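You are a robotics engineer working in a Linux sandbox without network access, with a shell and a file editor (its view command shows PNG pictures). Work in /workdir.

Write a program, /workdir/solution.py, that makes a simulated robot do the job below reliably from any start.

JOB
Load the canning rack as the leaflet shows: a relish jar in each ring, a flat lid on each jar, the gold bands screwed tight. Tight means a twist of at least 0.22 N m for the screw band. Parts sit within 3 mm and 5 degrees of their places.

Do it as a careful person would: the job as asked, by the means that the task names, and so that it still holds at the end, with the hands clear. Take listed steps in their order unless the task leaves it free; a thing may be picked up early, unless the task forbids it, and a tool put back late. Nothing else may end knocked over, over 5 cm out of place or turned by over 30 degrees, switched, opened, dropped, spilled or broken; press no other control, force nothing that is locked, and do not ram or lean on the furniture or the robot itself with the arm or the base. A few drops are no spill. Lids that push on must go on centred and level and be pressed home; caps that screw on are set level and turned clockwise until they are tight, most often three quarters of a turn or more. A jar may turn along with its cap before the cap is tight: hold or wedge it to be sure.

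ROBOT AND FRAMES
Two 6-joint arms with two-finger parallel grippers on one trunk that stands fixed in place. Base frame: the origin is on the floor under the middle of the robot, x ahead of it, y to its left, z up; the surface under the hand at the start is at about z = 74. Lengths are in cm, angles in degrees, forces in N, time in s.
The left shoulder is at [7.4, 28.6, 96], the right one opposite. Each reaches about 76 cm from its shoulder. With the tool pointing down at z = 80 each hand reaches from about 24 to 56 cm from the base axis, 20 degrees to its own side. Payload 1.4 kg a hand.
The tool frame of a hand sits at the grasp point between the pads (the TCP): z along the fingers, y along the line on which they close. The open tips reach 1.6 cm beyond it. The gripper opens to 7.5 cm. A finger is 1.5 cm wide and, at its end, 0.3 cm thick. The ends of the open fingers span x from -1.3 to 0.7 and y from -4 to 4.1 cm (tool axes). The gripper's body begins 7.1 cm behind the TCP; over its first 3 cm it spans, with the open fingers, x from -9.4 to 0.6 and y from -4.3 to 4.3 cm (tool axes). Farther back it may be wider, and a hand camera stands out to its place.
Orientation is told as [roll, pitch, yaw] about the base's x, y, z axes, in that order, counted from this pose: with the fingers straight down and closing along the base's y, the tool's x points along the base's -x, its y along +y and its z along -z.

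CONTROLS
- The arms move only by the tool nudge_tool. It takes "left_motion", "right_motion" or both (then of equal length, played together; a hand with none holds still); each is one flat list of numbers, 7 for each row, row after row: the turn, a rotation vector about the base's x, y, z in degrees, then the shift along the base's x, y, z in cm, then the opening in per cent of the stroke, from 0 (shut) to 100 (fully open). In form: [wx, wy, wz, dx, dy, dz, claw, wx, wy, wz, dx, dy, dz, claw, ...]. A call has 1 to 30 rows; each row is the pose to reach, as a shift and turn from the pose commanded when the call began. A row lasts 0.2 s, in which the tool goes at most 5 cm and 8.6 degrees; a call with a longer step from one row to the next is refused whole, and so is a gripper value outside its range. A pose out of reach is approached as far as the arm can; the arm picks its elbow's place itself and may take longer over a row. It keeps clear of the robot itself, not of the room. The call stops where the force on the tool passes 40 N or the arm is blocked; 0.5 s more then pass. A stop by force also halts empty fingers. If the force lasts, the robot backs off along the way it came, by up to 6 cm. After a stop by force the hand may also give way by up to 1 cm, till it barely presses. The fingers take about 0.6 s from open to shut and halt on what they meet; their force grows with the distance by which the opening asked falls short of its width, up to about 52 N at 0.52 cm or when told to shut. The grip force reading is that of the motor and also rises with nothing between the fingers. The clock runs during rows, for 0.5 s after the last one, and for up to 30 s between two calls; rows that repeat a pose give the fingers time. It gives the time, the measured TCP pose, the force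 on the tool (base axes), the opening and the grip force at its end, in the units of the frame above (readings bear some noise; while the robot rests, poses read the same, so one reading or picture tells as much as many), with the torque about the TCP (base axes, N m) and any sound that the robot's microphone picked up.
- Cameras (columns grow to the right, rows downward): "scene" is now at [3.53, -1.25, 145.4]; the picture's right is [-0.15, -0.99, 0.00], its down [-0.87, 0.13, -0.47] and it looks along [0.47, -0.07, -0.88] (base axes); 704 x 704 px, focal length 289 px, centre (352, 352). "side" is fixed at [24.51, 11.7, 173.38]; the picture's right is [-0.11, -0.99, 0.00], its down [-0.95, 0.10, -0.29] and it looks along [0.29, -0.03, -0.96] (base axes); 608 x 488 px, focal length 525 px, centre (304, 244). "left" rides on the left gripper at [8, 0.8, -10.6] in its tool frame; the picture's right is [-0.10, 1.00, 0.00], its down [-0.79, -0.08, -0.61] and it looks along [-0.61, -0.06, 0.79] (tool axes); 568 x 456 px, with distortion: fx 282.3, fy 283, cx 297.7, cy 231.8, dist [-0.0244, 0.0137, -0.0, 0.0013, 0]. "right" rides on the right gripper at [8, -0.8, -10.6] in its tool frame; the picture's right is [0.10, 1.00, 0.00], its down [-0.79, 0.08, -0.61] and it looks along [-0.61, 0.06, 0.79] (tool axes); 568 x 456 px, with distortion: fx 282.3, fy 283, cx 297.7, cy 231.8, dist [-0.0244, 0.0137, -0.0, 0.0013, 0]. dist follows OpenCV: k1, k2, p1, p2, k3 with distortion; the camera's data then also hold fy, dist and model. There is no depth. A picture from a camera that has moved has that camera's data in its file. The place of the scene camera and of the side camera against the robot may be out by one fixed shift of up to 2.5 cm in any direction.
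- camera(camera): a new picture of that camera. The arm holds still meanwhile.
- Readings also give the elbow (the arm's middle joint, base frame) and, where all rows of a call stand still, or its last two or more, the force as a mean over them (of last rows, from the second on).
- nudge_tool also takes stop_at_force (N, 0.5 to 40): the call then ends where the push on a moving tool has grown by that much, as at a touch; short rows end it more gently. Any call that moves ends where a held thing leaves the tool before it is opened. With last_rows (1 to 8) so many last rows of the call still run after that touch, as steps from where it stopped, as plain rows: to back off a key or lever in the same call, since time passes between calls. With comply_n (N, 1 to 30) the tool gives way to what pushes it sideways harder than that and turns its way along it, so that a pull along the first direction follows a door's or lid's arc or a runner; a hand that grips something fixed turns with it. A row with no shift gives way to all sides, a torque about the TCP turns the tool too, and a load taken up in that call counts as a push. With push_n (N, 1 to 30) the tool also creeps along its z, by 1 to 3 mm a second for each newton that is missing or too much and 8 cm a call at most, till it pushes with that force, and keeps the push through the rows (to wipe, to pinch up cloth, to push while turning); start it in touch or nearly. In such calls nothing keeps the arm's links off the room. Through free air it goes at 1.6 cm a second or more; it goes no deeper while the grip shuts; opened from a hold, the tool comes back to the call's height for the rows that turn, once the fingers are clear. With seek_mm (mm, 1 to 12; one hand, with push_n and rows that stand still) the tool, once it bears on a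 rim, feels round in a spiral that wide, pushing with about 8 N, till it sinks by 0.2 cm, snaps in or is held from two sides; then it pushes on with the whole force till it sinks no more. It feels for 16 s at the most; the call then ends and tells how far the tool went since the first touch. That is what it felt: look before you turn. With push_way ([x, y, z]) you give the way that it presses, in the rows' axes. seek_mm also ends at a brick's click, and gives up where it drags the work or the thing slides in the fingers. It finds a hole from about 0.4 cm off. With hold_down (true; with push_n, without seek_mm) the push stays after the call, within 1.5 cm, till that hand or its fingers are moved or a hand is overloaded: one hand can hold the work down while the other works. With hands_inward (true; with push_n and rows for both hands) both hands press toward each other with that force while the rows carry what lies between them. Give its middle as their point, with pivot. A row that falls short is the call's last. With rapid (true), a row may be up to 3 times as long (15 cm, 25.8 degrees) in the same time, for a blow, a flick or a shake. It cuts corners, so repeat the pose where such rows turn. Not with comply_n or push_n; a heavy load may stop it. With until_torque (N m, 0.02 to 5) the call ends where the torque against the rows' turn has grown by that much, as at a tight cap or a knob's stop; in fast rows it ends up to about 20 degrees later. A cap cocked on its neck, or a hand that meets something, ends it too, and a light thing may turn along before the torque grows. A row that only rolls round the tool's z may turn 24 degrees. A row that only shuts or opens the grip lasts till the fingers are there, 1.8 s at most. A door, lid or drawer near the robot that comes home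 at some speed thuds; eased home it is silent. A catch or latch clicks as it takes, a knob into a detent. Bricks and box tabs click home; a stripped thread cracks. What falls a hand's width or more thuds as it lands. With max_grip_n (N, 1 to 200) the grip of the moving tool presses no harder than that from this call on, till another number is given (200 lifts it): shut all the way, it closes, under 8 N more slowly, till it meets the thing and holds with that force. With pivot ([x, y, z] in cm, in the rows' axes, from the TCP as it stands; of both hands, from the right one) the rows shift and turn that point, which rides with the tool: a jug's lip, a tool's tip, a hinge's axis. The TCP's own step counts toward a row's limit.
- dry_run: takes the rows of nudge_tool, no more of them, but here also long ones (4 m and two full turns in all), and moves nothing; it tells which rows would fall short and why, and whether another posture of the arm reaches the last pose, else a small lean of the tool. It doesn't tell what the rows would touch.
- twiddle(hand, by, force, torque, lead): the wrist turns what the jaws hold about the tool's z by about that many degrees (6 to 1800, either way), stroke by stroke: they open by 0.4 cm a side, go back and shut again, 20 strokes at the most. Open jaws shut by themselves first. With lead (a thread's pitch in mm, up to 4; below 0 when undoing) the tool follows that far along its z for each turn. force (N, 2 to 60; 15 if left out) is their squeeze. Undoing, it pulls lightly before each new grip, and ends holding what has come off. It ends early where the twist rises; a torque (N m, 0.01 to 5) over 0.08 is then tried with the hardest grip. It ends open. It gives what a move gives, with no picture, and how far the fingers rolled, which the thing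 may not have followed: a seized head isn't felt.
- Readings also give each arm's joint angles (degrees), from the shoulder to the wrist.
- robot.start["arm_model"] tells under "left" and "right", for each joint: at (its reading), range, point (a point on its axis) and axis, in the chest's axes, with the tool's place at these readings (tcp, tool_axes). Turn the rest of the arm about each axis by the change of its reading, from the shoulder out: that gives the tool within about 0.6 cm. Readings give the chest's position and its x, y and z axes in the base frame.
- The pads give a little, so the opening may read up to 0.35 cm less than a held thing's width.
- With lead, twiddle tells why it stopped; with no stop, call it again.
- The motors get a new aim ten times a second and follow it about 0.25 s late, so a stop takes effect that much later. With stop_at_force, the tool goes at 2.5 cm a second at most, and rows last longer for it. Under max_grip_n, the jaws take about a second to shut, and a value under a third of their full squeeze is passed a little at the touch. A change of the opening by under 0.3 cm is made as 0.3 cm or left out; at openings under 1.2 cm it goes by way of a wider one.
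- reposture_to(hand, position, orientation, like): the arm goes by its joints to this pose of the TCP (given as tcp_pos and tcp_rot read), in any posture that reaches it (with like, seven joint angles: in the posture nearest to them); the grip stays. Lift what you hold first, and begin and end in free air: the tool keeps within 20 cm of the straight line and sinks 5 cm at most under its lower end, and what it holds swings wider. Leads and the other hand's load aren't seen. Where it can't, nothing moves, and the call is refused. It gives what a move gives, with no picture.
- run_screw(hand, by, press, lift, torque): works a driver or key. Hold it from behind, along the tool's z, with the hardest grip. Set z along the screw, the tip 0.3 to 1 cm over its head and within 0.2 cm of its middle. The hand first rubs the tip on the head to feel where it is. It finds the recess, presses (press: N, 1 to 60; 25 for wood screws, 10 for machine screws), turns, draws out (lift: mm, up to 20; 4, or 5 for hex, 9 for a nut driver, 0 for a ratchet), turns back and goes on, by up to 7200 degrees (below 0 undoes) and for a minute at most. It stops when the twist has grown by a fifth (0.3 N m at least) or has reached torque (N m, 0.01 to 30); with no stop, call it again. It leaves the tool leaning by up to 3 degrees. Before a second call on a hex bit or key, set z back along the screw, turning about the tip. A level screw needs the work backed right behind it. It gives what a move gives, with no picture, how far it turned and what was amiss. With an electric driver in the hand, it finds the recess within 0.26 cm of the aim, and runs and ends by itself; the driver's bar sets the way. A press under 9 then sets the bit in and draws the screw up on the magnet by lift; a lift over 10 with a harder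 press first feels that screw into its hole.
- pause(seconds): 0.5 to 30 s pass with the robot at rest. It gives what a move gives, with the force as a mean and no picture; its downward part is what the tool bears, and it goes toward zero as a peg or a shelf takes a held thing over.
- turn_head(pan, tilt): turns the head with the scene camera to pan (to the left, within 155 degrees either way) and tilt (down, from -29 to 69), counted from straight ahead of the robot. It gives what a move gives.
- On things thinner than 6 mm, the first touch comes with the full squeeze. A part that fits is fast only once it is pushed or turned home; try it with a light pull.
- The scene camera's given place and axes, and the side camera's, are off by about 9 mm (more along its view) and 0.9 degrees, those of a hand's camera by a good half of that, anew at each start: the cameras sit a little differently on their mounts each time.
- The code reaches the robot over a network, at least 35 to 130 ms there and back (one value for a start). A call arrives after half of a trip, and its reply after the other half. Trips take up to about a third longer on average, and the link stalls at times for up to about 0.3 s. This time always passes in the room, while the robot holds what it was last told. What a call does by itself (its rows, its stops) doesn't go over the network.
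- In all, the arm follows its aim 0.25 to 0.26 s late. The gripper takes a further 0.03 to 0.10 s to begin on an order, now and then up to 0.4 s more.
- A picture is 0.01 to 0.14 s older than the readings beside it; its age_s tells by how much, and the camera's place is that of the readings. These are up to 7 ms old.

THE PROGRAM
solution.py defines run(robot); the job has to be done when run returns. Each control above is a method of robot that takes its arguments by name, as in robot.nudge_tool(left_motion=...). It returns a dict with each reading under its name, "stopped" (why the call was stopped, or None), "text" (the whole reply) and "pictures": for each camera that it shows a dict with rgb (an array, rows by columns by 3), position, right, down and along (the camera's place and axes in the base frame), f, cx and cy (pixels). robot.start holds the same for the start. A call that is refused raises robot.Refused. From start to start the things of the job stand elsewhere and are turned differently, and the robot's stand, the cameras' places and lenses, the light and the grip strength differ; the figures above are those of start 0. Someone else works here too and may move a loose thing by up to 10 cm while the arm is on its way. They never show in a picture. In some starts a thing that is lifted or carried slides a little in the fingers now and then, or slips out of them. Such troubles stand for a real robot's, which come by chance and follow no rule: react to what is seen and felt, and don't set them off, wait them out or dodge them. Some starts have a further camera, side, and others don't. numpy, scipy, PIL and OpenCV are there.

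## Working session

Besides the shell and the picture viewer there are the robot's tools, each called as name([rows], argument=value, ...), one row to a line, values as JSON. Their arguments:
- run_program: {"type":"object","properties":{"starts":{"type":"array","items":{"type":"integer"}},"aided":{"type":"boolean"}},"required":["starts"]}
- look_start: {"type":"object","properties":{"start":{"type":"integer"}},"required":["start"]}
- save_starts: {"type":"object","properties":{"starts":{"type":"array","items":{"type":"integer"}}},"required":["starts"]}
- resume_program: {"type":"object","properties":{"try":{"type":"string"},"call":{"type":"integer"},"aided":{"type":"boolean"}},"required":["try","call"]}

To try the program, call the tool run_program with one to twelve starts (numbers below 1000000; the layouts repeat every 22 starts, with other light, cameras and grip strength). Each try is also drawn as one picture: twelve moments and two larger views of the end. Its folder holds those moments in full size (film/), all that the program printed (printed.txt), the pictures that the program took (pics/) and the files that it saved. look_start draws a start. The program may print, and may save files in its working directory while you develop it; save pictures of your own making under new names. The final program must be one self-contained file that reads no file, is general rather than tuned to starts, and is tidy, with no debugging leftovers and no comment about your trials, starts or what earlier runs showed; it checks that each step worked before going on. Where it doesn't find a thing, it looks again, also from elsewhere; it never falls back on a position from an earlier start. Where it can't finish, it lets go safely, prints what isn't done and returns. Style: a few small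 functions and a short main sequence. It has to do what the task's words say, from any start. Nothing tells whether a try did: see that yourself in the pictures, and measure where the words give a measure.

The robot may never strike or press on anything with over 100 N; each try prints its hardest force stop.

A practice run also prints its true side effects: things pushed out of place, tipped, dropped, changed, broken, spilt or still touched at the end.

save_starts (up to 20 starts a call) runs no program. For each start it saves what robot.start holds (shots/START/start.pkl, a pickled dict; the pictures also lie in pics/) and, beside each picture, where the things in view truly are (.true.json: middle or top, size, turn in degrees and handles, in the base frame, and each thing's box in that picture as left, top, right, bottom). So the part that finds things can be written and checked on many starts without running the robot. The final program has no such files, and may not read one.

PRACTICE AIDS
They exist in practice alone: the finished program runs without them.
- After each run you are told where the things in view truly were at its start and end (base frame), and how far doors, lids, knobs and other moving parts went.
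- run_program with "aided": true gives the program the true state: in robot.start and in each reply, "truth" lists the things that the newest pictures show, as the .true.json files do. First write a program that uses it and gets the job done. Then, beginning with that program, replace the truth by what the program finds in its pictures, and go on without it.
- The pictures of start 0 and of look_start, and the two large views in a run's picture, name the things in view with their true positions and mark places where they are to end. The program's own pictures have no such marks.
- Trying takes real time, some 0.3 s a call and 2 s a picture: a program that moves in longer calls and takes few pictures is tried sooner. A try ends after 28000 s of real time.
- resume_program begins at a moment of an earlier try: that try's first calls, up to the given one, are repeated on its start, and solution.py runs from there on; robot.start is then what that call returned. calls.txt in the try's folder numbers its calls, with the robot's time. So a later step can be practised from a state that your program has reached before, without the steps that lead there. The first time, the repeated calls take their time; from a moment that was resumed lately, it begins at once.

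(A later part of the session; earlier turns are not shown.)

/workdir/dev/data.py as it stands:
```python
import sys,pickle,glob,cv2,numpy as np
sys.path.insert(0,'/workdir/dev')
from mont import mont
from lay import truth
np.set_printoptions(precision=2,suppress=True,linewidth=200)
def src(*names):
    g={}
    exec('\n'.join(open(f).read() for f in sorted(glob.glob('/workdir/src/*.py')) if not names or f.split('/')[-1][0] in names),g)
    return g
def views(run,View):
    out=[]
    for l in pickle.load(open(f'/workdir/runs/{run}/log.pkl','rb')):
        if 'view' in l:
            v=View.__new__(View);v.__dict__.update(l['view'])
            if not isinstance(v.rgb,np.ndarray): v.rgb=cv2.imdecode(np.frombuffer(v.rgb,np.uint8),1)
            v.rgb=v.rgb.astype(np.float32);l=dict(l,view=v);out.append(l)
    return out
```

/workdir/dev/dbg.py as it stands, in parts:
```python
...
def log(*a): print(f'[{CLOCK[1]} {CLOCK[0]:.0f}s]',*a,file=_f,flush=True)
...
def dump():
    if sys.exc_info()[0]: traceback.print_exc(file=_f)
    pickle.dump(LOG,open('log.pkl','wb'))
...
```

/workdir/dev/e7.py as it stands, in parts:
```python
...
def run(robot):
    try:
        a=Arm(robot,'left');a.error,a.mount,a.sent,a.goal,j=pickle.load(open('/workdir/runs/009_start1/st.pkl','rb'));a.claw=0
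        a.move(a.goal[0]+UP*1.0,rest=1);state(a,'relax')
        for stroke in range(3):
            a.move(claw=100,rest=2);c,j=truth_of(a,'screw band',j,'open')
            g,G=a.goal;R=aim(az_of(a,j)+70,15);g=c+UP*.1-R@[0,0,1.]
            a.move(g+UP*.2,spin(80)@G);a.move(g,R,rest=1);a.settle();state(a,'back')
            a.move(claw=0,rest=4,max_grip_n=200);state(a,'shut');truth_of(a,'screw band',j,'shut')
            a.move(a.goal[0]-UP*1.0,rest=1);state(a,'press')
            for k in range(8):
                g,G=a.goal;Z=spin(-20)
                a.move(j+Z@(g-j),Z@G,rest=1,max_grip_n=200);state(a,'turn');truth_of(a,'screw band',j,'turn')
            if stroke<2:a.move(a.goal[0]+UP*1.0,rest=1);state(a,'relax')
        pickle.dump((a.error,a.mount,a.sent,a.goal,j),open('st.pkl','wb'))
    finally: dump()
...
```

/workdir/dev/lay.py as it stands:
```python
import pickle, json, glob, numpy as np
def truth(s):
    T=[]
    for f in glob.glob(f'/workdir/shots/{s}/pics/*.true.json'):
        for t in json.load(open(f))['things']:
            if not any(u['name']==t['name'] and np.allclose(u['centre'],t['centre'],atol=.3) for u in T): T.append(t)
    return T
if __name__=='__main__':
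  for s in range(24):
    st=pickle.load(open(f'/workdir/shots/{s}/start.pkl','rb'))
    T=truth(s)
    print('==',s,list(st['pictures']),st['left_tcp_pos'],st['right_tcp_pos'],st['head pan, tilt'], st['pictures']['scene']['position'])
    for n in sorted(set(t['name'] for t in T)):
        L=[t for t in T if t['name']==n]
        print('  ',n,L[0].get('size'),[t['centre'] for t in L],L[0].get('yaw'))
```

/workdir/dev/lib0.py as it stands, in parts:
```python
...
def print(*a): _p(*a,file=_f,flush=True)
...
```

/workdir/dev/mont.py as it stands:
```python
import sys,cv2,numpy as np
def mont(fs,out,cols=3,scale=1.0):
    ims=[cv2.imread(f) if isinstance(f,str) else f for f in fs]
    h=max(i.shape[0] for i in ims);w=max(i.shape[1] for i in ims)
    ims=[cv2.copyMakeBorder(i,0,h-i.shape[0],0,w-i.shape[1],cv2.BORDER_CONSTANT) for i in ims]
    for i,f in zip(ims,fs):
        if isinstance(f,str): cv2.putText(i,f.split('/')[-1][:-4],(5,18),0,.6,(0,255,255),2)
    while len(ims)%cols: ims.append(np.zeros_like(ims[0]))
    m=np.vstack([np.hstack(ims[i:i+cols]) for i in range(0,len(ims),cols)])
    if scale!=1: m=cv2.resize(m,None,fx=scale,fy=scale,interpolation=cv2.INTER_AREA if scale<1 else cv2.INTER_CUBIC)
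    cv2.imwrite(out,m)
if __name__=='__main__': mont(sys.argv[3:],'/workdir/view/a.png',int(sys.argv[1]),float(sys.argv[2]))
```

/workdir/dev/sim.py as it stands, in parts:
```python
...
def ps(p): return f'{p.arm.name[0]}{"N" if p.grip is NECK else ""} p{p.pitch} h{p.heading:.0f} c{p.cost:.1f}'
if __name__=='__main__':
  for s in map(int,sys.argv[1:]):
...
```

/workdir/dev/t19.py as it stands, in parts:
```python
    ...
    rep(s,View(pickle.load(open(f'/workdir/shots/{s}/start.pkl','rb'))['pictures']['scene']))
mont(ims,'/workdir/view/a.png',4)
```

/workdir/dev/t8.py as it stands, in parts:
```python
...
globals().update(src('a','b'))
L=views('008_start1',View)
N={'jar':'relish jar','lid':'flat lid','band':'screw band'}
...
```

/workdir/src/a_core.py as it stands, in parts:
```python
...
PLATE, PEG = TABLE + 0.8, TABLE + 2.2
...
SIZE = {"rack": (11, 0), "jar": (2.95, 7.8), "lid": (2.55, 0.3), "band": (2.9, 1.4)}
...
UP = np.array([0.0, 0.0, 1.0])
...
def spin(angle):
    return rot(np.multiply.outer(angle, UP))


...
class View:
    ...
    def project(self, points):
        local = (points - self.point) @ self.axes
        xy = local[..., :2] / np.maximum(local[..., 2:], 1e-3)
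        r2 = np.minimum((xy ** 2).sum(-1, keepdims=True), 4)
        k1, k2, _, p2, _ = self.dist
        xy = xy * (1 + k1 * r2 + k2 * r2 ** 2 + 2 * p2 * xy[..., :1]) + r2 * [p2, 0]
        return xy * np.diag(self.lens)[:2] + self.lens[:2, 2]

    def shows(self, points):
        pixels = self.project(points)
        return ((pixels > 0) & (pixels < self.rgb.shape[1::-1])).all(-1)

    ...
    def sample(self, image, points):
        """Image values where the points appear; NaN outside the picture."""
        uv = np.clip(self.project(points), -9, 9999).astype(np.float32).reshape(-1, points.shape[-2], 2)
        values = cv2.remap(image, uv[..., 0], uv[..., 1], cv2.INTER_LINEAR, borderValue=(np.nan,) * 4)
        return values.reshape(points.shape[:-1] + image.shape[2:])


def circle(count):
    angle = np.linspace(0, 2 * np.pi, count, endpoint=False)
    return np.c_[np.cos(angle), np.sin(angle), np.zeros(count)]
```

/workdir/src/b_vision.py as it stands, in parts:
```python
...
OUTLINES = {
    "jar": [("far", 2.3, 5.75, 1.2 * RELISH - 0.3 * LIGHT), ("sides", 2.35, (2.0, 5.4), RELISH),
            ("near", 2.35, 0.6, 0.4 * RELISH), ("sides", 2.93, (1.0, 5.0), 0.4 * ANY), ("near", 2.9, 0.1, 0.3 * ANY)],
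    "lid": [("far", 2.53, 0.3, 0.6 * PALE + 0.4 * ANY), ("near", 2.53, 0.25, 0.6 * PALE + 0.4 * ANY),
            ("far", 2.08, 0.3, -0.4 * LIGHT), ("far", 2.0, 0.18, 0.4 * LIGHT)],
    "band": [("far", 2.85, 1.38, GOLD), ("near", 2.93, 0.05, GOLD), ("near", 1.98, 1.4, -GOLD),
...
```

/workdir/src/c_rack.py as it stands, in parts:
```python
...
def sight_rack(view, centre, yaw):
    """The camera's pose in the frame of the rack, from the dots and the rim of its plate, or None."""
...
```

```bash
cd /workdir; cut -c1-230 runs/017_start1/out.txt; tail -8 runs/017_start0/out.txt | cut -c1-200; cut -c1-200 runs/017_start13/out.txt
```

```text
[26 50s] cal [38.91 10.77 74.8 ] -1 [0.4  0.73 0.84 0.63 0.98 1.08 1.29 2.28 1.74 1.7 ] [  7.8    0.11 -10.23] [  8.23  -1.34 -11.16]
[28 52s] bench [38.91 10.77 74.8 ] 89 head [ 0.91 -2.03  0.  ] (array([39. , 12. , 74.8]), -88.0)
[29 52s]  note#12  j(43,43)0.5 j(54,31)0.7 j(33,30)0.2 j(56,44)0.7 l(32,-20)1.1 l(33,-12)1.1 b(54,-8)1.2 b(42,-10)1.1 b(46,-18)1.1 b(63,-15)1.2 [4, 2, 4]
[29 52s] NEXT jar [32.76 29.88 74.  ] l p20 h-0 c0.0 ring 2
[32 60s]  note#13  j(34,29)1.9 [4, 2, 4]
[32 60s]  plan l p20 h-2 c0.0 -> l p20 h-33 c3.5
[34 62s]    fit#14 jar moved [ 0.02 -0.    0.04] s0.29 err [ 1.58 -1.02  0.04] t0
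[37 68s]    shut w5.79 trim[ 0.01 -0.01 -0.12]
[44 78s]    sight#15 True err [-0.02 -1.25  0.03] -2.4
[44 78s]    fit#15 jar moved [-0.47  0.25  0.35] s0.29 err [ 0.3  -1.77  0.41] t0
[44 78s]    over: held [ 1.79 -0.04  4.6 ] target-ring [0. 0. 0.]
[49 85s]    low  jar [-0.44  0.21  3.3 ] y106 t0 rack [39. 12.] -88
[52 91s]  SEATED  jar [-0.14  0.11  0.  ] y106 t0 rack [39. 12.] -88
[52 91s] NEXT jar [43.02 43.09 74.  ] l p20 h9 c0.1 ring 3
[55 98s]  note#16  j(58,43)3.6 j(46,42)3.2 [3, 2, 4]
[55 98s]  plan l p20 h17 c0.0 -> l p20 h-21 c3.3
[61 104s]    fit#17 jar moved [-1.16  0.16  0.08] s0.23 err [ 1.95 -0.61  0.09] t0
[64 110s] TROUBLE something holds the left hand back @ ['load_next', 'pick_up', 'grasp', 'settle']
[67 116s] NEXT jar [54.46 31.29 74.  ] l p30 h2 c0.5 ring 3
[70 121s]  note#18  [2, 2, 4]
[70 121s] NEXT jar [58.23 42.87 74.  ] l p30 h44 c1.9 ring 3
[73 126s]  note#19  [1, 2, 4]
[75 130s]  note#20  j(43,43)0.5 j(55,31)0.8 j(55,44)0.6 l(32,-20)1.1 l(33,-12)1.1 b(54,-8)1.2 b(42,-10)1.1 b(46,-18)1.1 b(63,-15)1.2 [3, 2, 4]
[75 130s] NEXT jar [43.01 43.11 74.  ] l p20 h9 c0.1 ring 3
[78 136s]  note#21  j(43,42)1.1 j(58,43)3.5 [3, 2, 4]
[78 136s]  plan l p20 h18 c0.0 -> l p20 h-21 c3.3
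[84 143s]    fit#22 jar moved [ 0.11 -0.09  0.15] s0.25 err [ 0.68 -1.02  0.16] t0
[90 152s]    shut w5.79 trim[0.83 0.5  0.5 ]
[92 158s] TROUBLE something holds the left hand back @ ['load_next', 'seat_jar', 'bring_over', 'settle']
[95 165s] NEXT jar [54.54 31.36 74.  ] l p30 h2 c0.5 ring 3
[98 171s]  note#23  [2, 2, 4]
[98 171s] NEXT jar [58.31 43.22 74.  ] l p35 h44 c1.5 ring 3
[101 176s]  note#24  [1, 2, 4]
[103 179s]  note#25  j(55,31)0.7 j(56,44)0.7 l(32,-20)1.1 l(33,-12)1.1 b(54,-8)1.2 b(42,-10)1.1 b(46,-18)1.1 b(63,-15)1.2 [2, 2, 4]
[105 184s]  note#26  l(32,-20)1.1 l(33,-12)1.2 b(54,-8)1.2 b(42,-10)1.1 b(46,-18)1.1 b(63,-15)1.2 [2, 2, 4]
[108 193s]  note#27  j(54,31)0.7 j(55,44)0.7 l(33,-12)1.0 b(54,-8)1.2 b(42,-10)1.1 b(63,-15)1.2 [2, 2, 4]
[108 193s] NEXT jar [54.43 31.26 74.  ] l p30 h1 c0.5 ring 3
[112 204s]  note#28  [2, 2, 4]
[112 204s] NEXT jar [55.5  43.91 74.  ] l p30 h-4 c1.2 ring 3
[115 208s]  note#29  j(57,43)2.7 j(55,29)2.9 [2, 2, 4]
[115 208s]  plan l p25 h54 c1.3 -> l p25 h-21 c3.8
[119 214s]    fit#30 jar moved [-0.02  1.43 -0.09] s0.24 err [ 2.11 -0.2  -0.1 ] t0
[120 218s] TROUBLE something holds the left hand back @ ['load_next', 'pick_up', 'grasp', 'settle']
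[121 219s]    !! stopped in row 1 (left hand): the force on the tool passed its limit at 40 N (the readings are from after the stop); the commanded pose is now the measured one stops so far: 1, the hardest at 40 N stopped in row 1
Traceback (most recent call last):
  File "solution.py", line 1171, in run
    load_next(head, arms, bench)
    ~~~~~~~~~^^^^^^^^^^^^^^^^^^^
  File "solution.py", line 1052, in load_next
    pick_up(bench, kind, foot, plan)
    ~~~~~~~^^^^^^^^^^^^^^^^^^^^^^^^^
  File "solution.py", line 949, in pick_up
    grasp(plan, foot)
    ~~~~~^^^^^^^^^^^^
  File "solution.py", line 918, in grasp
    arm.settle()
    ~~~~~~~~~~^^
  File "solution.py", line 477, in settle
    raise Trouble(f"something holds the {self.name} hand back")
<run_path>.Trouble: something holds the left hand back

During handling of the above exception, another exception occurred:

Traceback (most recent call last):
  File "solution.py", line 1271, in run
    robot=Spy(robot);_run(robot)
                     ~~~~^^^^^^^
  File "solution.py", line 1179, in run
    back_off(arms, bench)
    ~~~~~~~~^^^^^^^^^^^^^
  File "solution.py", line 1224, in g
    r=f(*a,**k)
  File "solution.py", line 1161, in back_off
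    let_go(arm, 94)
    ~~~~~~^^^^^^^^^
  File "solution.py", line 929, in let_go
    arm.jaws(claw)
    ~~~~~~~~^^^^^^
  File "solution.py", line 467, in jaws
    self.send([self.sent] * (2 if claw else 5), max_grip_n=force)
    ~~~~~~~~~^^^^^^^^^^^^^^^^^^^^^^^^^^^^^^^^^^^^^^^^^^^^^^^^^^^^
  File "solution.py", line 442, in send
    raise Trouble(f"the {self.name} arm stopped: {self.reply['stopped'] or 'out of reach'}")
<run_path>.Trouble: the left arm stopped: stopped in row 1 (left hand): the force on the tool passed its limit at 40 N (the readings are from after the stop); the commanded pose is now the measured one
[122 219s] END 0 0  rack [39.  11.9] -88
[122 219s] END 1 0  rack [39.  11.9] -88
[122 219s] END 2 1  jar [-0.24  0.11  0.  ] y106 t0 rack [39.  11.9] -88
[122 219s] END 3 0  rack [39.  11.9] -88
[122 219s] real 201
    r=f(*a,**k)
  File "solution.py", line 1147, in prepare
    centre, yaw = learn_arms(arms, Bench(*head.find_rack()))
                  ~~~~~~~~~~^^^^^^^^^^^^^^^^^^^^^^^^^^^^^^^^
  File "solution.py", line 859, in learn_arms
    raise Trouble("the rack has moved")
<run_path>.Trouble: the rack has moved
[26 48s] real 40
[26 50s] cal [37.91  6.3  74.8 ] -5 [1.08 0.92 0.73 1.5  1.15 1.91 1.44 2.72 1.2  1.26] [  7.16   1.08 -10.2 ] [  8.78  -0.88 -11.06]
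[28 52s] bench [37.91  6.3  74.8 ] -5 head [ 1.31 -3.7   0.  ] (array([37.3,  7.5, 74.8]), -3.0)
[29 52s]  note#12  j(55,30)1.4 j(34,41)1.3 j(37,26)1.6 j(46,25)1.5 l(25,-21)1.6 l(26,-12)1.6 l(33,-22)1.4 l(34,-13)1.4 b(63,-19)0.7 b(57,-5)0.9 b(48,-12)1.2 b(50,-22)1.1 [4, 4, 4]
[29 52s] NEXT jar [54.66 29.55 74.  ] l p20 h-1 c0.0 ring 2
[32 61s]  note#13  [4, 4, 4]
[32 61s] NEXT jar [36.56 25.8  74.  ] l p20 h-8 c0.0 ring 2
[35 66s]  note#14  j(39,26)4.0 j(47,24)3.7 [3, 4, 4]
[35 66s]  plan l p20 h-8 c0.0 -> l p20 h-46 c3.5
[38 70s]    fit#15 jar moved [-1.39 -0.1   0.02] s0.27 err [ 2.38 -1.4   0.03] t0
[44 79s]    shut w5.81 trim[ 0.01 -0.07 -0.02]
[49 87s]    sight#16 True err [ 0.6  -1.35  0.01] -2.1
[49 87s]    fit#16 jar moved [-0.2   0.18  0.32] s0.31 err [ 0.93 -1.71  0.38] t1
[49 87s]    over: held [ 1.56 -0.02  4.73] target-ring [0. 0. 0.]
[54 93s]    low  jar [-0.38  0.52  3.2 ] y-24 t0 rack [37.3  7.5] -3
[57 100s]  SEATED  jar [-0.08  0.22  0.  ] y-24 t0 rack [37.3  7.5] -3
[57 100s] NEXT jar [47.4 23.7 74. ] l p20 h-9 c0.0 ring 3
[60 105s]  note#17  j(47,24)2.7 j(56,29)2.8 [3, 4, 4]
[60 105s]  plan l p20 h-8 c0.0 -> l p20 h-39 c3.4
[63 108s]    fit#18 jar moved [ 0.11  0.05 -0.02] s0.29 err [ 2.36 -1.37 -0.04] t0
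[69 117s]    shut w5.76 trim[ 0.23 -0.02  0.09]
[76 128s]    sight#19 True err [ 0.63 -1.33  0.03] -2.1
[76 128s]    fit#19 jar moved [ 0.45 -0.34 -0.06] s0.28 err [ 1.81 -2.61  0.03] t1
[76 128s]    over: held [0.9  0.01 5.36] target-ring [0. 0. 0.]
[81 134s]    low  jar [-1.42  1.12  3.7 ] y-40 t1 rack [37.3  7.5] -3
[86 141s]    sight#20 True err [ 0.63 -1.32  0.04] -2.0
[86 141s]    fit#20 jar moved [ 0.14  0.56 -0.11] s0.23 err [ 2.15 -2.12 -0.22] t11
[86 141s]    over: held [1.16 0.54 5.39] target-ring [0. 0. 0.]
[91 147s]    low  jar [-1.52  0.52  3.8 ] y-41 t11 rack [37.3  7.5] -3
[97 154s]    sight#21 True err [ 0.67 -1.33  0.05] -2.1
[97 154s]    fit#21 jar moved [-1.05  0.54  0.04] s0.27 err [ 1.07 -1.56 -0.17] t10
[97 154s]    over: held [2.23 0.3  4.95] target-ring [0. 0. 0.]
[102 161s]    low  jar [-0.52  0.02  3.7 ] y-41 t10 rack [36.8  7.8] -3
[105 167s]  SEATED  jar [-0.22 -0.08  0.  ] y-41 t0 rack [36.8  7.8] -3
[105 167s] NEXT jar [55.98 29.02 74.  ] l p20 h-1 c0.0 ring 0
[108 172s]  note#22  [2, 4, 4]
[108 172s] NEXT jar [34.49 41.19 74.  ] l p20 h-9 c0.4 ring 0
[111 177s]  note#23  j(37,41)3.2 [1, 4, 4]
[111 177s]  plan l p20 h-10 c0.4 -> l p20 h-28 c3.2
[114 181s]    fit#24 jar moved [-0.05 -0.26  0.01] s0.28 err [ 2.92 -1.36 -0.  ] t0
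[120 190s]    shut w5.76 trim[-0.05  0.05 -0.04]
[127 200s]    sight#25 True err [ 0.66 -1.31 -0.03] -2.3
[127 200s]    fit#25 jar moved [-0.24  0.18  0.28] s0.28 err [ 1.55 -1.93  0.29] t1
[127 200s]    over: held [1.59 0.05 4.75] target-ring [0. 0. 0.]
[132 206s]    low  jar [-0.82  0.28  3.2 ] y-64 t0 rack [36.8  7.8] -3
[135 212s]  SEATED  jar [-0.22  0.08  0.  ] y-64 t0 rack [36.8  7.8] -3
[137 216s]  note#26  j(55,30)1.4 l(25,-21)1.6 l(26,-12)1.6 l(33,-22)1.4 l(34,-13)1.4 b(63,-19)0.8 b(57,-5)0.9 b(48,-12)1.2 b(50,-22)1.1 [1, 4, 4]
[137 216s] NEXT jar [54.67 29.54 74.  ] l p20 h-1 c0.0 ring 1
[140 223s]  note#27  [1, 4, 4]
[142 226s]  note#28  j(55,30)1.4 l(25,-21)1.6 l(26,-12)1.6 l(33,-22)1.4 l(34,-13)1.4 b(63,-19)0.7 b(57,-5)1.0 b(48,-12)1.2 b(50,-22)1.1 [1, 4, 4]
[142 226s] NEXT jar [54.65 29.56 74.  ] l p20 h-1 c0.0 ring 1
[145 233s]  note#29  [1, 4, 4]
[147 237s]  note#30  j(55,30)1.4 l(25,-21)1.6 l(26,-12)1.6 l(33,-22)1.4 l(34,-13)1.4 b(63,-19)0.7 b(57,-5)0.9 b(48,-12)1.2 b(50,-22)1.1 [1, 4, 4]
[147 237s] NEXT jar [54.66 29.54 74.  ] l p20 h-1 c0.0 ring 1
[150 244s]  note#31  [1, 4, 4]
[152 247s]  note#32  j(55,30)1.3 l(25,-21)1.6 l(26,-12)1.5 l(33,-22)1.4 l(34,-13)1.4 b(63,-19)0.7 b(57,-5)1.0 b(48,-12)1.2 b(50,-22)1.1 [1, 4, 4]
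[152 247s] NEXT jar [54.55 29.52 74.  ] l p20 h-1 c0.0 ring 1
[155 254s]  note#33  [1, 4, 4]
[157 258s]  note#34  j(55,30)1.4 l(25,-21)1.6 l(26,-12)1.6 l(33,-22)1.4 l(34,-13)1.4 b(63,-19)0.7 b(48,-12)1.2 b(57,-5)1.0 b(50,-22)1.1 [1, 4, 4]
[157 258s] NEXT jar [54.66 29.55 74.  ] l p20 h-1 c0.0 ring 1
[160 264s]  note#35  [1, 4, 4]
[162 268s]  note#36  j(55,30)1.4 l(25,-21)1.6 l(26,-12)1.6 l(33,-22)1.4 l(34,-13)1.4 b(63,-19)0.7 b(57,-5)0.9 b(48,-12)1.2 b(50,-22)1.1 [1, 4, 4]
[162 268s] NEXT jar [54.67 29.56 74.  ] l p20 h-1 c0.0 ring 1
[165 275s]  note#37  [1, 4, 4]
[167 278s]  note#38  j(55,30)1.4 l(25,-21)1.6 l(26,-12)1.5 l(33,-22)1.4 l(34,-13)1.4 b(63,-19)0.8 b(57,-5)1.0 b(48,-12)1.2 b(50,-22)1.1 [1, 4, 4]
[167 278s] NEXT jar [54.66 29.56 74.  ] l p20 h-1 c0.0 ring 1
[170 285s]  note#39  [1, 4, 4]
[172 289s]  note#40  j(55,30)1.4 l(25,-21)1.6 l(26,-12)1.6 l(33,-22)1.4 l(34,-13)1.4 b(63,-19)0.7 b(57,-5)0.9 b(48,-12)1.2 b(50,-22)1.1 [1, 4, 4]
[172 289s] NEXT jar [54.67 29.55 74.  ] l p20 h-1 c0.0 ring 1
[175 296s]  note#41  [1, 4, 4]
[177 299s]  note#42  j(55,30)1.4 l(25,-21)1.6 l(26,-12)1.6 l(33,-22)1.4 l(34,-13)1.4 b(63,-19)0.7 b(57,-5)1.0 b(48,-12)1.2 b(50,-22)1.1 [1, 4, 4]
[177 299s] NEXT jar [54.66 29.56 74.  ] l p20 h-1 c0.0 ring 1
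[180 306s]  note#43  [1, 4, 4]
[182 310s]  note#44  j(55,30)1.4 l(25,-21)1.6 l(26,-12)1.6 l(33,-22)1.4 l(34,-13)1.4 b(63,-19)0.7 b(57,-5)0.9 b(48,-12)1.2 b(50,-22)1.1 [1, 4, 4]
[182 310s] NEXT jar [54.65 29.55 74.  ] l p20 h-1 c0.0 ring 1
[185 317s]  note#45  [1, 4, 4]
[187 320s]  note#46  j(55,30)1.4 l(25,-21)1.6 l(26,-12)1.6 l(33,-22)1.4 l(34,-13)1.4 b(63,-19)0.7 b(57,-5)1.0 b(48,-12)1.2 b(50,-22)1.1 [1, 4, 4]
[187 320s] NEXT jar [54.65 29.54 74.  ] l p20 h-1 c0.0 ring 1
[190 327s]  note#47  [1, 4, 4]
[192 331s]  note#48  j(55,30)1.3 l(25,-21)1.6 l(26,-12)1.6 l(33,-22)1.4 l(34,-13)1.4 b(63,-19)0.7 b(57,-5)0.9 b(48,-12)1.2 b(50,-22)1.1 [1, 4, 4]
[192 331s] NEXT jar [54.57 29.5  74.  ] l p20 h-1 c0.0 ring 1
[195 338s]  note#49  [1, 4, 4]
[197 341s]  note#50  j(55,30)1.3 l(25,-21)1.6 l(26,-12)1.5 l(33,-22)1.4 l(34,-13)1.4 b(63,-19)0.7 b(57,-5)0.9 b(48,-12)1.2 b(50,-22)1.1 [1, 4, 4]
[197 341s] NEXT jar [54.57 29.51 74.  ] l p20 h-1 c0.0 ring 1
[200 348s]  note#51  [1, 4, 4]
[202 352s]  note#52  j(55,30)1.4 l(25,-21)1.6 l(26,-12)1.6 l(33,-22)1.4 l(34,-13)1.4 b(63,-19)0.7 b(57,-5)1.0 b(48,-12)1.2 b(50,-22)1.1 [1, 4, 4]
[202 352s] NEXT jar [54.66 29.56 74.  ] l p20 h-1 c0.0 ring 1
[205 358s]  note#53  [1, 4, 4]
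[207 362s]  note#54  j(55,30)1.4 l(25,-21)1.6 l(26,-12)1.5 l(33,-22)1.4 l(34,-13)1.4 b(63,-19)0.7 b(57,-5)1.0 b(48,-12)1.2 b(50,-22)1.1 [1, 4, 4]
[207 362s] NEXT jar [54.65 29.54 74.  ] l p20 h-1 c0.0 ring 1
[210 369s]  note#55  [1, 4, 4]
[212 373s]  note#56  j(55,30)1.4 l(25,-21)1.6 l(26,-12)1.5 l(33,-22)1.4 l(34,-13)1.4 b(63,-19)0.7 b(57,-5)1.0 b(48,-12)1.2 b(50,-22)1.1 [1, 4, 4]
[212 373s] NEXT jar [54.65 29.55 74.  ] l p20 h-1 c0.0 ring 1
[215 379s]  note#57  [1, 4, 4]
[217 383s]  note#58  j(55,30)1.4 l(25,-21)1.6 l(26,-12)1.6 l(33,-22)1.4 l(34,-13)1.4 b(63,-19)0.7 b(57,-5)1.0 b(48,-12)1.2 b(50,-22)1.1 [1, 4, 4]
[217 383s] NEXT jar [54.66 29.55 74.  ] l p20 h-1 c0.0 ring 1
[220 390s]  note#59  [1, 4, 4]
[222 394s]  note#60  j(55,30)1.4 l(25,-21)1.6 l(26,-12)1.5 l(33,-22)1.4 l(34,-13)1.4 b(63,-19)0.7 b(57,-5)1.0 b(48,-12)1.2 b(50,-22)1.1 [1, 4, 4]
[222 394s] NEXT jar [54.65 29.53 74.  ] l p20 h-1 c0.0 ring 1
[225 400s]  note#61  [1, 4, 4]
[227 404s]  note#62  j(55,30)1.4 l(25,-21)1.6 l(26,-12)1.6 l(33,-22)1.4 l(34,-13)1.4 b(63,-19)0.7 b(57,-5)1.0 b(48,-12)1.2 b(50,-22)1.1 [1, 4, 4]
[227 404s] NEXT jar [54.65 29.55 74.  ] l p20 h-1 c0.0 ring 1
[230 411s]  note#63  [1, 4, 4]
[232 414s]  note#64  j(55,30)1.4 l(26,-12)1.5 l(25,-21)1.6 l(33,-22)1.4 l(34,-13)1.4 b(63,-19)0.7 b(57,-5)1.0 b(48,-12)1.2 b(50,-22)1.1 [1, 4, 4]
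[232 414s] NEXT jar [54.66 29.54 74.  ] l p20 h-1 c0.0 ring 1
[235 421s]  note#65  [1, 4, 4]
[237 425s]  note#66  j(55,30)1.4 l(25,-21)1.6 l(26,-12)1.5 l(33,-22)1.4 l(34,-13)1.4 b(63,-19)0.7 b(48,-12)1.2 b(57,-5)0.9 b(50,-22)1.1 [1, 4, 4]
[237 425s] NEXT jar [54.65 29.55 74.  ] l p20 h-1 c0.0 ring 1
[240 432s]  note#67  [1, 4, 4]
[242 435s]  note#68  j(55,29)1.3 l(25,-21)1.6 l(26,-12)1.6 l(33,-22)1.4 l(34,-13)1.4 b(63,-19)0.7 b(57,-5)1.0 b(48,-12)1.2 b(50,-22)1.1 [1, 4, 4]
[242 435s] NEXT jar [54.58 29.5  74.  ] l p20 h-1 c0.0 ring 1
[245 442s]  note#69  [1, 4, 4]
[247 446s]  note#70  j(55,30)1.4 l(25,-21)1.6 l(26,-12)1.6 l(33,-22)1.4 l(34,-13)1.4 b(63,-19)0.7 b(57,-5)1.0 b(48,-12)1.2 b(50,-22)1.1 [1, 4, 4]
[247 446s] NEXT jar [54.66 29.53 74.  ] l p20 h-1 c0.0 ring 1
[250 452s]  note#71  [1, 4, 4]
[252 456s]  note#72  j(55,30)1.4 l(25,-21)1.6 l(26,-12)1.5 l(33,-22)1.4 l(34,-13)1.4 b(63,-19)0.7 b(57,-5)1.0 b(48,-12)1.2 b(50,-22)1.1 [1, 4, 4]
[252 456s] NEXT jar [54.66 29.55 74.  ] l p20 h-1 c0.0 ring 1
[255 463s]  note#73  [1, 4, 4]
[257 467s]  note#74  j(55,29)1.3 l(25,-21)1.6 l(26,-12)1.6 l(33,-22)1.4 l(34,-13)1.4 b(63,-19)0.7 b(57,-5)1.0 b(48,-12)1.2 b(50,-22)1.1 [1, 4, 4]
[257 467s] NEXT jar [54.57 29.49 74.  ] l p20 h-1 c0.0 ring 1
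[260 474s]  note#75  [1, 4, 4]
[262 477s] END 0 1  jar [-0.22  0.08  0.  ] y-64 t0 rack [36.8  7.8] -3
[262 477s] END 1 0  rack [36.8  7.8] -3
[262 477s] END 2 1  jar [-0.08  0.22  0.  ] y-24 t0 rack [36.8  7.8] -3
[262 477s] END 3 1  jar [-0.22 -0.08  0.  ] y-41 t0 rack [36.8  7.8] -3
[262 477s] real 463
```

```bash
cd /workdir/dev && cat > ov.py <<'E'
from data import *
globals().update(src())
def draw(v,kind,b,half=80,k=2.4,txt='',dots=True):
    u=v.project(b+UP*(4 if kind=='jar' else .5)).astype(int);im=cv2.copyMakeBorder(v.rgb[...,::-1],half,half,half,half,0)[max(u[1],0):u[1]+2*half,max(u[0],0):u[0]+2*half]
    im=cv2.resize(np.clip(im*1.2,0,255).astype(np.uint8),None,fx=k,fy=k,interpolation=cv2.INTER_CUBIC)
    step=np.linspace(-1,1,20);t=v.point-b
    for part,r,h,w in OUTLINES[kind]*dots:
        a={"near": 1.35 * step, "far": np.pi + 1.6 * step, "sides": 1.4 * np.sign(step)}[part]+np.arctan2(t[1],t[0])
        P=b+np.c_[np.cos(a)*r,np.sin(a)*r,np.interp(abs(step),[0,1],np.broadcast_to(h,2))]
        for p in (v.project(P)-u+half+.5)*k: cv2.circle(im,tuple(p.astype(int)),1,(255,255,0),-1)
    cv2.putText(im,txt,(3,14),0,.5,(0,255,255),1)
    return im
if __name__=='__main__':
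    ims=[];full=False
    for a in sys.argv[1:]:
        if a=='full': full=True
        elif '_' in a: L=views(a,View)
        else:
            l=L[int(a)];v=l['view']
            if full or not l['fits']:
                im=np.clip(v.rgb[...,::-1]*1.1,0,255).astype(np.uint8);im=cv2.resize(im,None,fx=.8*568/im.shape[1],fy=.8*568/im.shape[1],interpolation=cv2.INTER_AREA);cv2.putText(im,f"{a} {l['tag']}",(3,14),0,.5,(0,255,255),1);ims.append(im)
            else:
                for f in l['fits']: ims.append(draw(v,f[0],f[4],txt=f"{a} {l['tag']} {f[5]:.2f}"))
    mont(ims,'/workdir/view/a.png',4)
E
python3 ov.py 017_start13 13 14 15 16 18 19 24 017_start1 14 17 18
```

```text
(no output)
```

View /workdir/view/a.png

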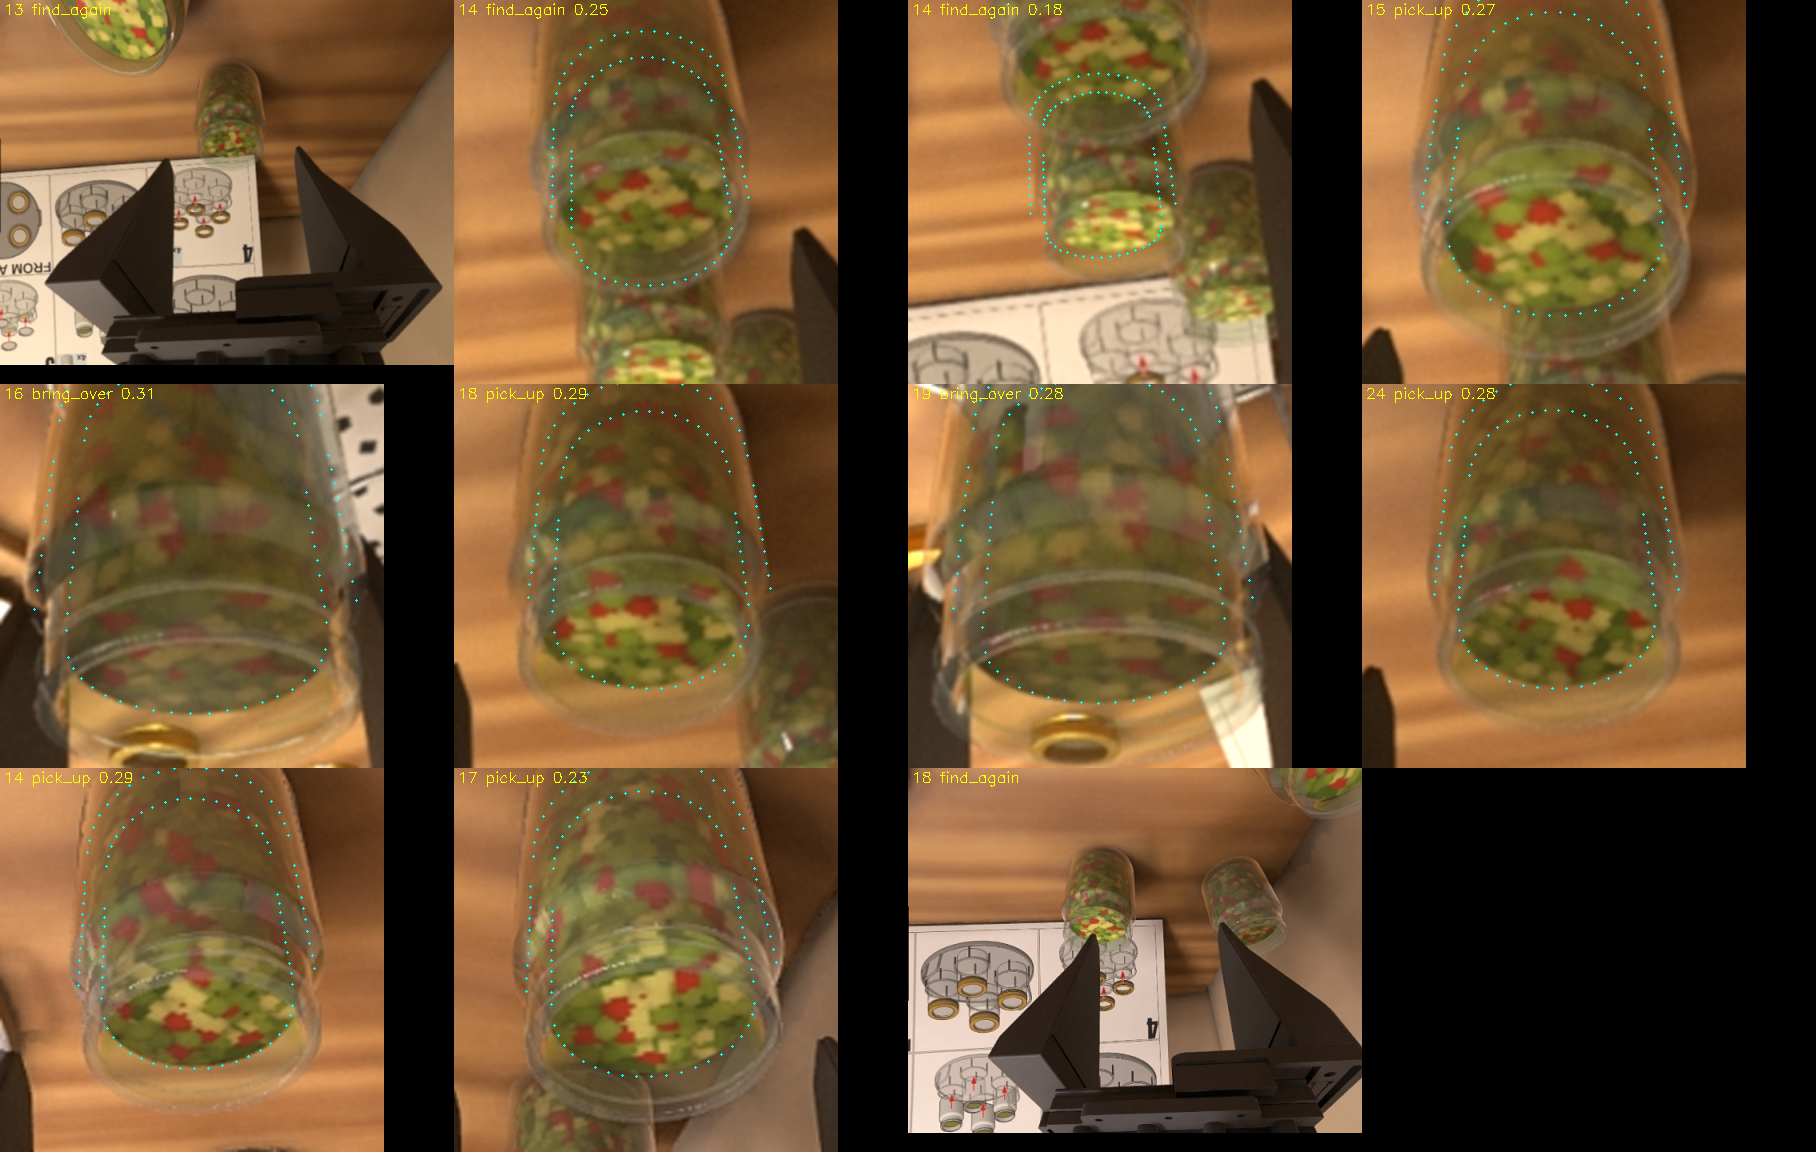

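```bash
cd /workdir/dev && cat > gt.py <<'E'
"""Builds a set of hand views whose camera pose is known from the rack, with the true feet of the parts."""
from data import *
import os
globals().update(src('a','b','c'))
N={'jar':'relish jar','lid':'flat lid','band':'screw band'}
def known(run):
    f=f'/workdir/runs/{run}/gt.pkl';L=views(run,View)
    if os.path.exists(f): P=pickle.load(open(f,'rb'))
    else:
        P={}
        for i,l in enumerate(L):
            v=l['view'];t=[t for t in l.get('truth') or [] if t['name']=='canning rack']
            if not t or v.rgb.shape[0]!=456: continue
            c=np.array([*t[0]['centre'][:2],PLATE]);o=sight_rack(v,c,t[0]['yaw'])
            if o is not None: P[i]=c+spin(t[0]['yaw'])@o[0],spin(t[0]['yaw'])@o[1]
        pickle.dump(P,open(f,'wb'))
    for i,(p,a) in P.items():
        l=L[i];v=l['view']
        if np.linalg.norm(p-v.point)>4: continue
        v.point,v.axes=p,a;yield i,l,v
def parts(l,v,kind,dmax=32):
    for t in l['truth']:
        if t['name']==N[kind] and t['tilt']<=1:
            f=np.array(t['centre'])-UP*SIZE[kind][1]/2
            if np.linalg.norm(f-v.point)<dmax and v.shows(f+circle(6)*2).all() and v.shows(f+UP*SIZE[kind][1]): yield f
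E
cat > t20.py <<'E'
from gt import *
runs=['008_start1','009_start1']+[r.split('/')[-1] for r in sorted(glob.glob('/workdir/runs/01[67]*'))]
R=np.arange(1.8,3.3,.03);Z=np.arange(8.4,-.5,-.06);acc={};n=0;ims=[]
for run in runs:
  for i,l,v in known(run):
    for f in parts(l,v,'jar',30):
        n+=1;t=v.point-f;a0=np.arctan2(t[1],t[0]);D=np.hypot(*t[:2])
        G=cv2.GaussianBlur(np.log(v.rgb+8),(0,0),.8);E=np.minimum(np.sqrt((cv2.Sobel(G,-1,1,0)**2+cv2.Sobel(G,-1,0,1)**2).sum(2)),.8)
        for name,ang in (('far',np.pi+np.linspace(-1.3,1.3,24)),('near',np.linspace(-1.2,1.2,24)),('sides',np.arccos(2.8/D)*np.array([1,-1]))):
            o=np.c_[np.cos(a0+ang),np.sin(a0+ang),0*ang]
            P=f+R[None,:,None,None]*o+Z[:,None,None,None]*UP
            acc.setdefault(name+' edge',[]).append(np.nanmean(v.sample(E,P),2));acc.setdefault(name+' relish',[]).append(np.nanmean(v.sample(v.marks,P)[...,0],2))
print(n)
for k in sorted(acc):
    m=np.nanmean(acc[k],0);m=(m-m.min())/np.ptp(m);im=cv2.resize(cv2.applyColorMap((m*255).astype(np.uint8),cv2.COLORMAP_TURBO),None,fx=5,fy=5)
    for z in range(9): y=int((8.4-z)/.06*5+2);cv2.line(im,(0,y),(20,y),(255,255,255));cv2.putText(im,str(z),(22,y+4),0,.45,(255,255,255))
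    for r in (2,2.25,2.5,2.75,3): x=int((r-1.8)/.03*5+2);cv2.line(im,(x,0),(x,999),(255,255,255));cv2.putText(im,str(r),(x+2,738),0,.35,(255,255,255))
    cv2.putText(im,k,(50,14),0,.5,(255,255,255));ims.append(im)
mont(ims,'/workdir/view/a.png',6)
E
python3 t20.py 2>&1 | tail -3
```

```text
66
```

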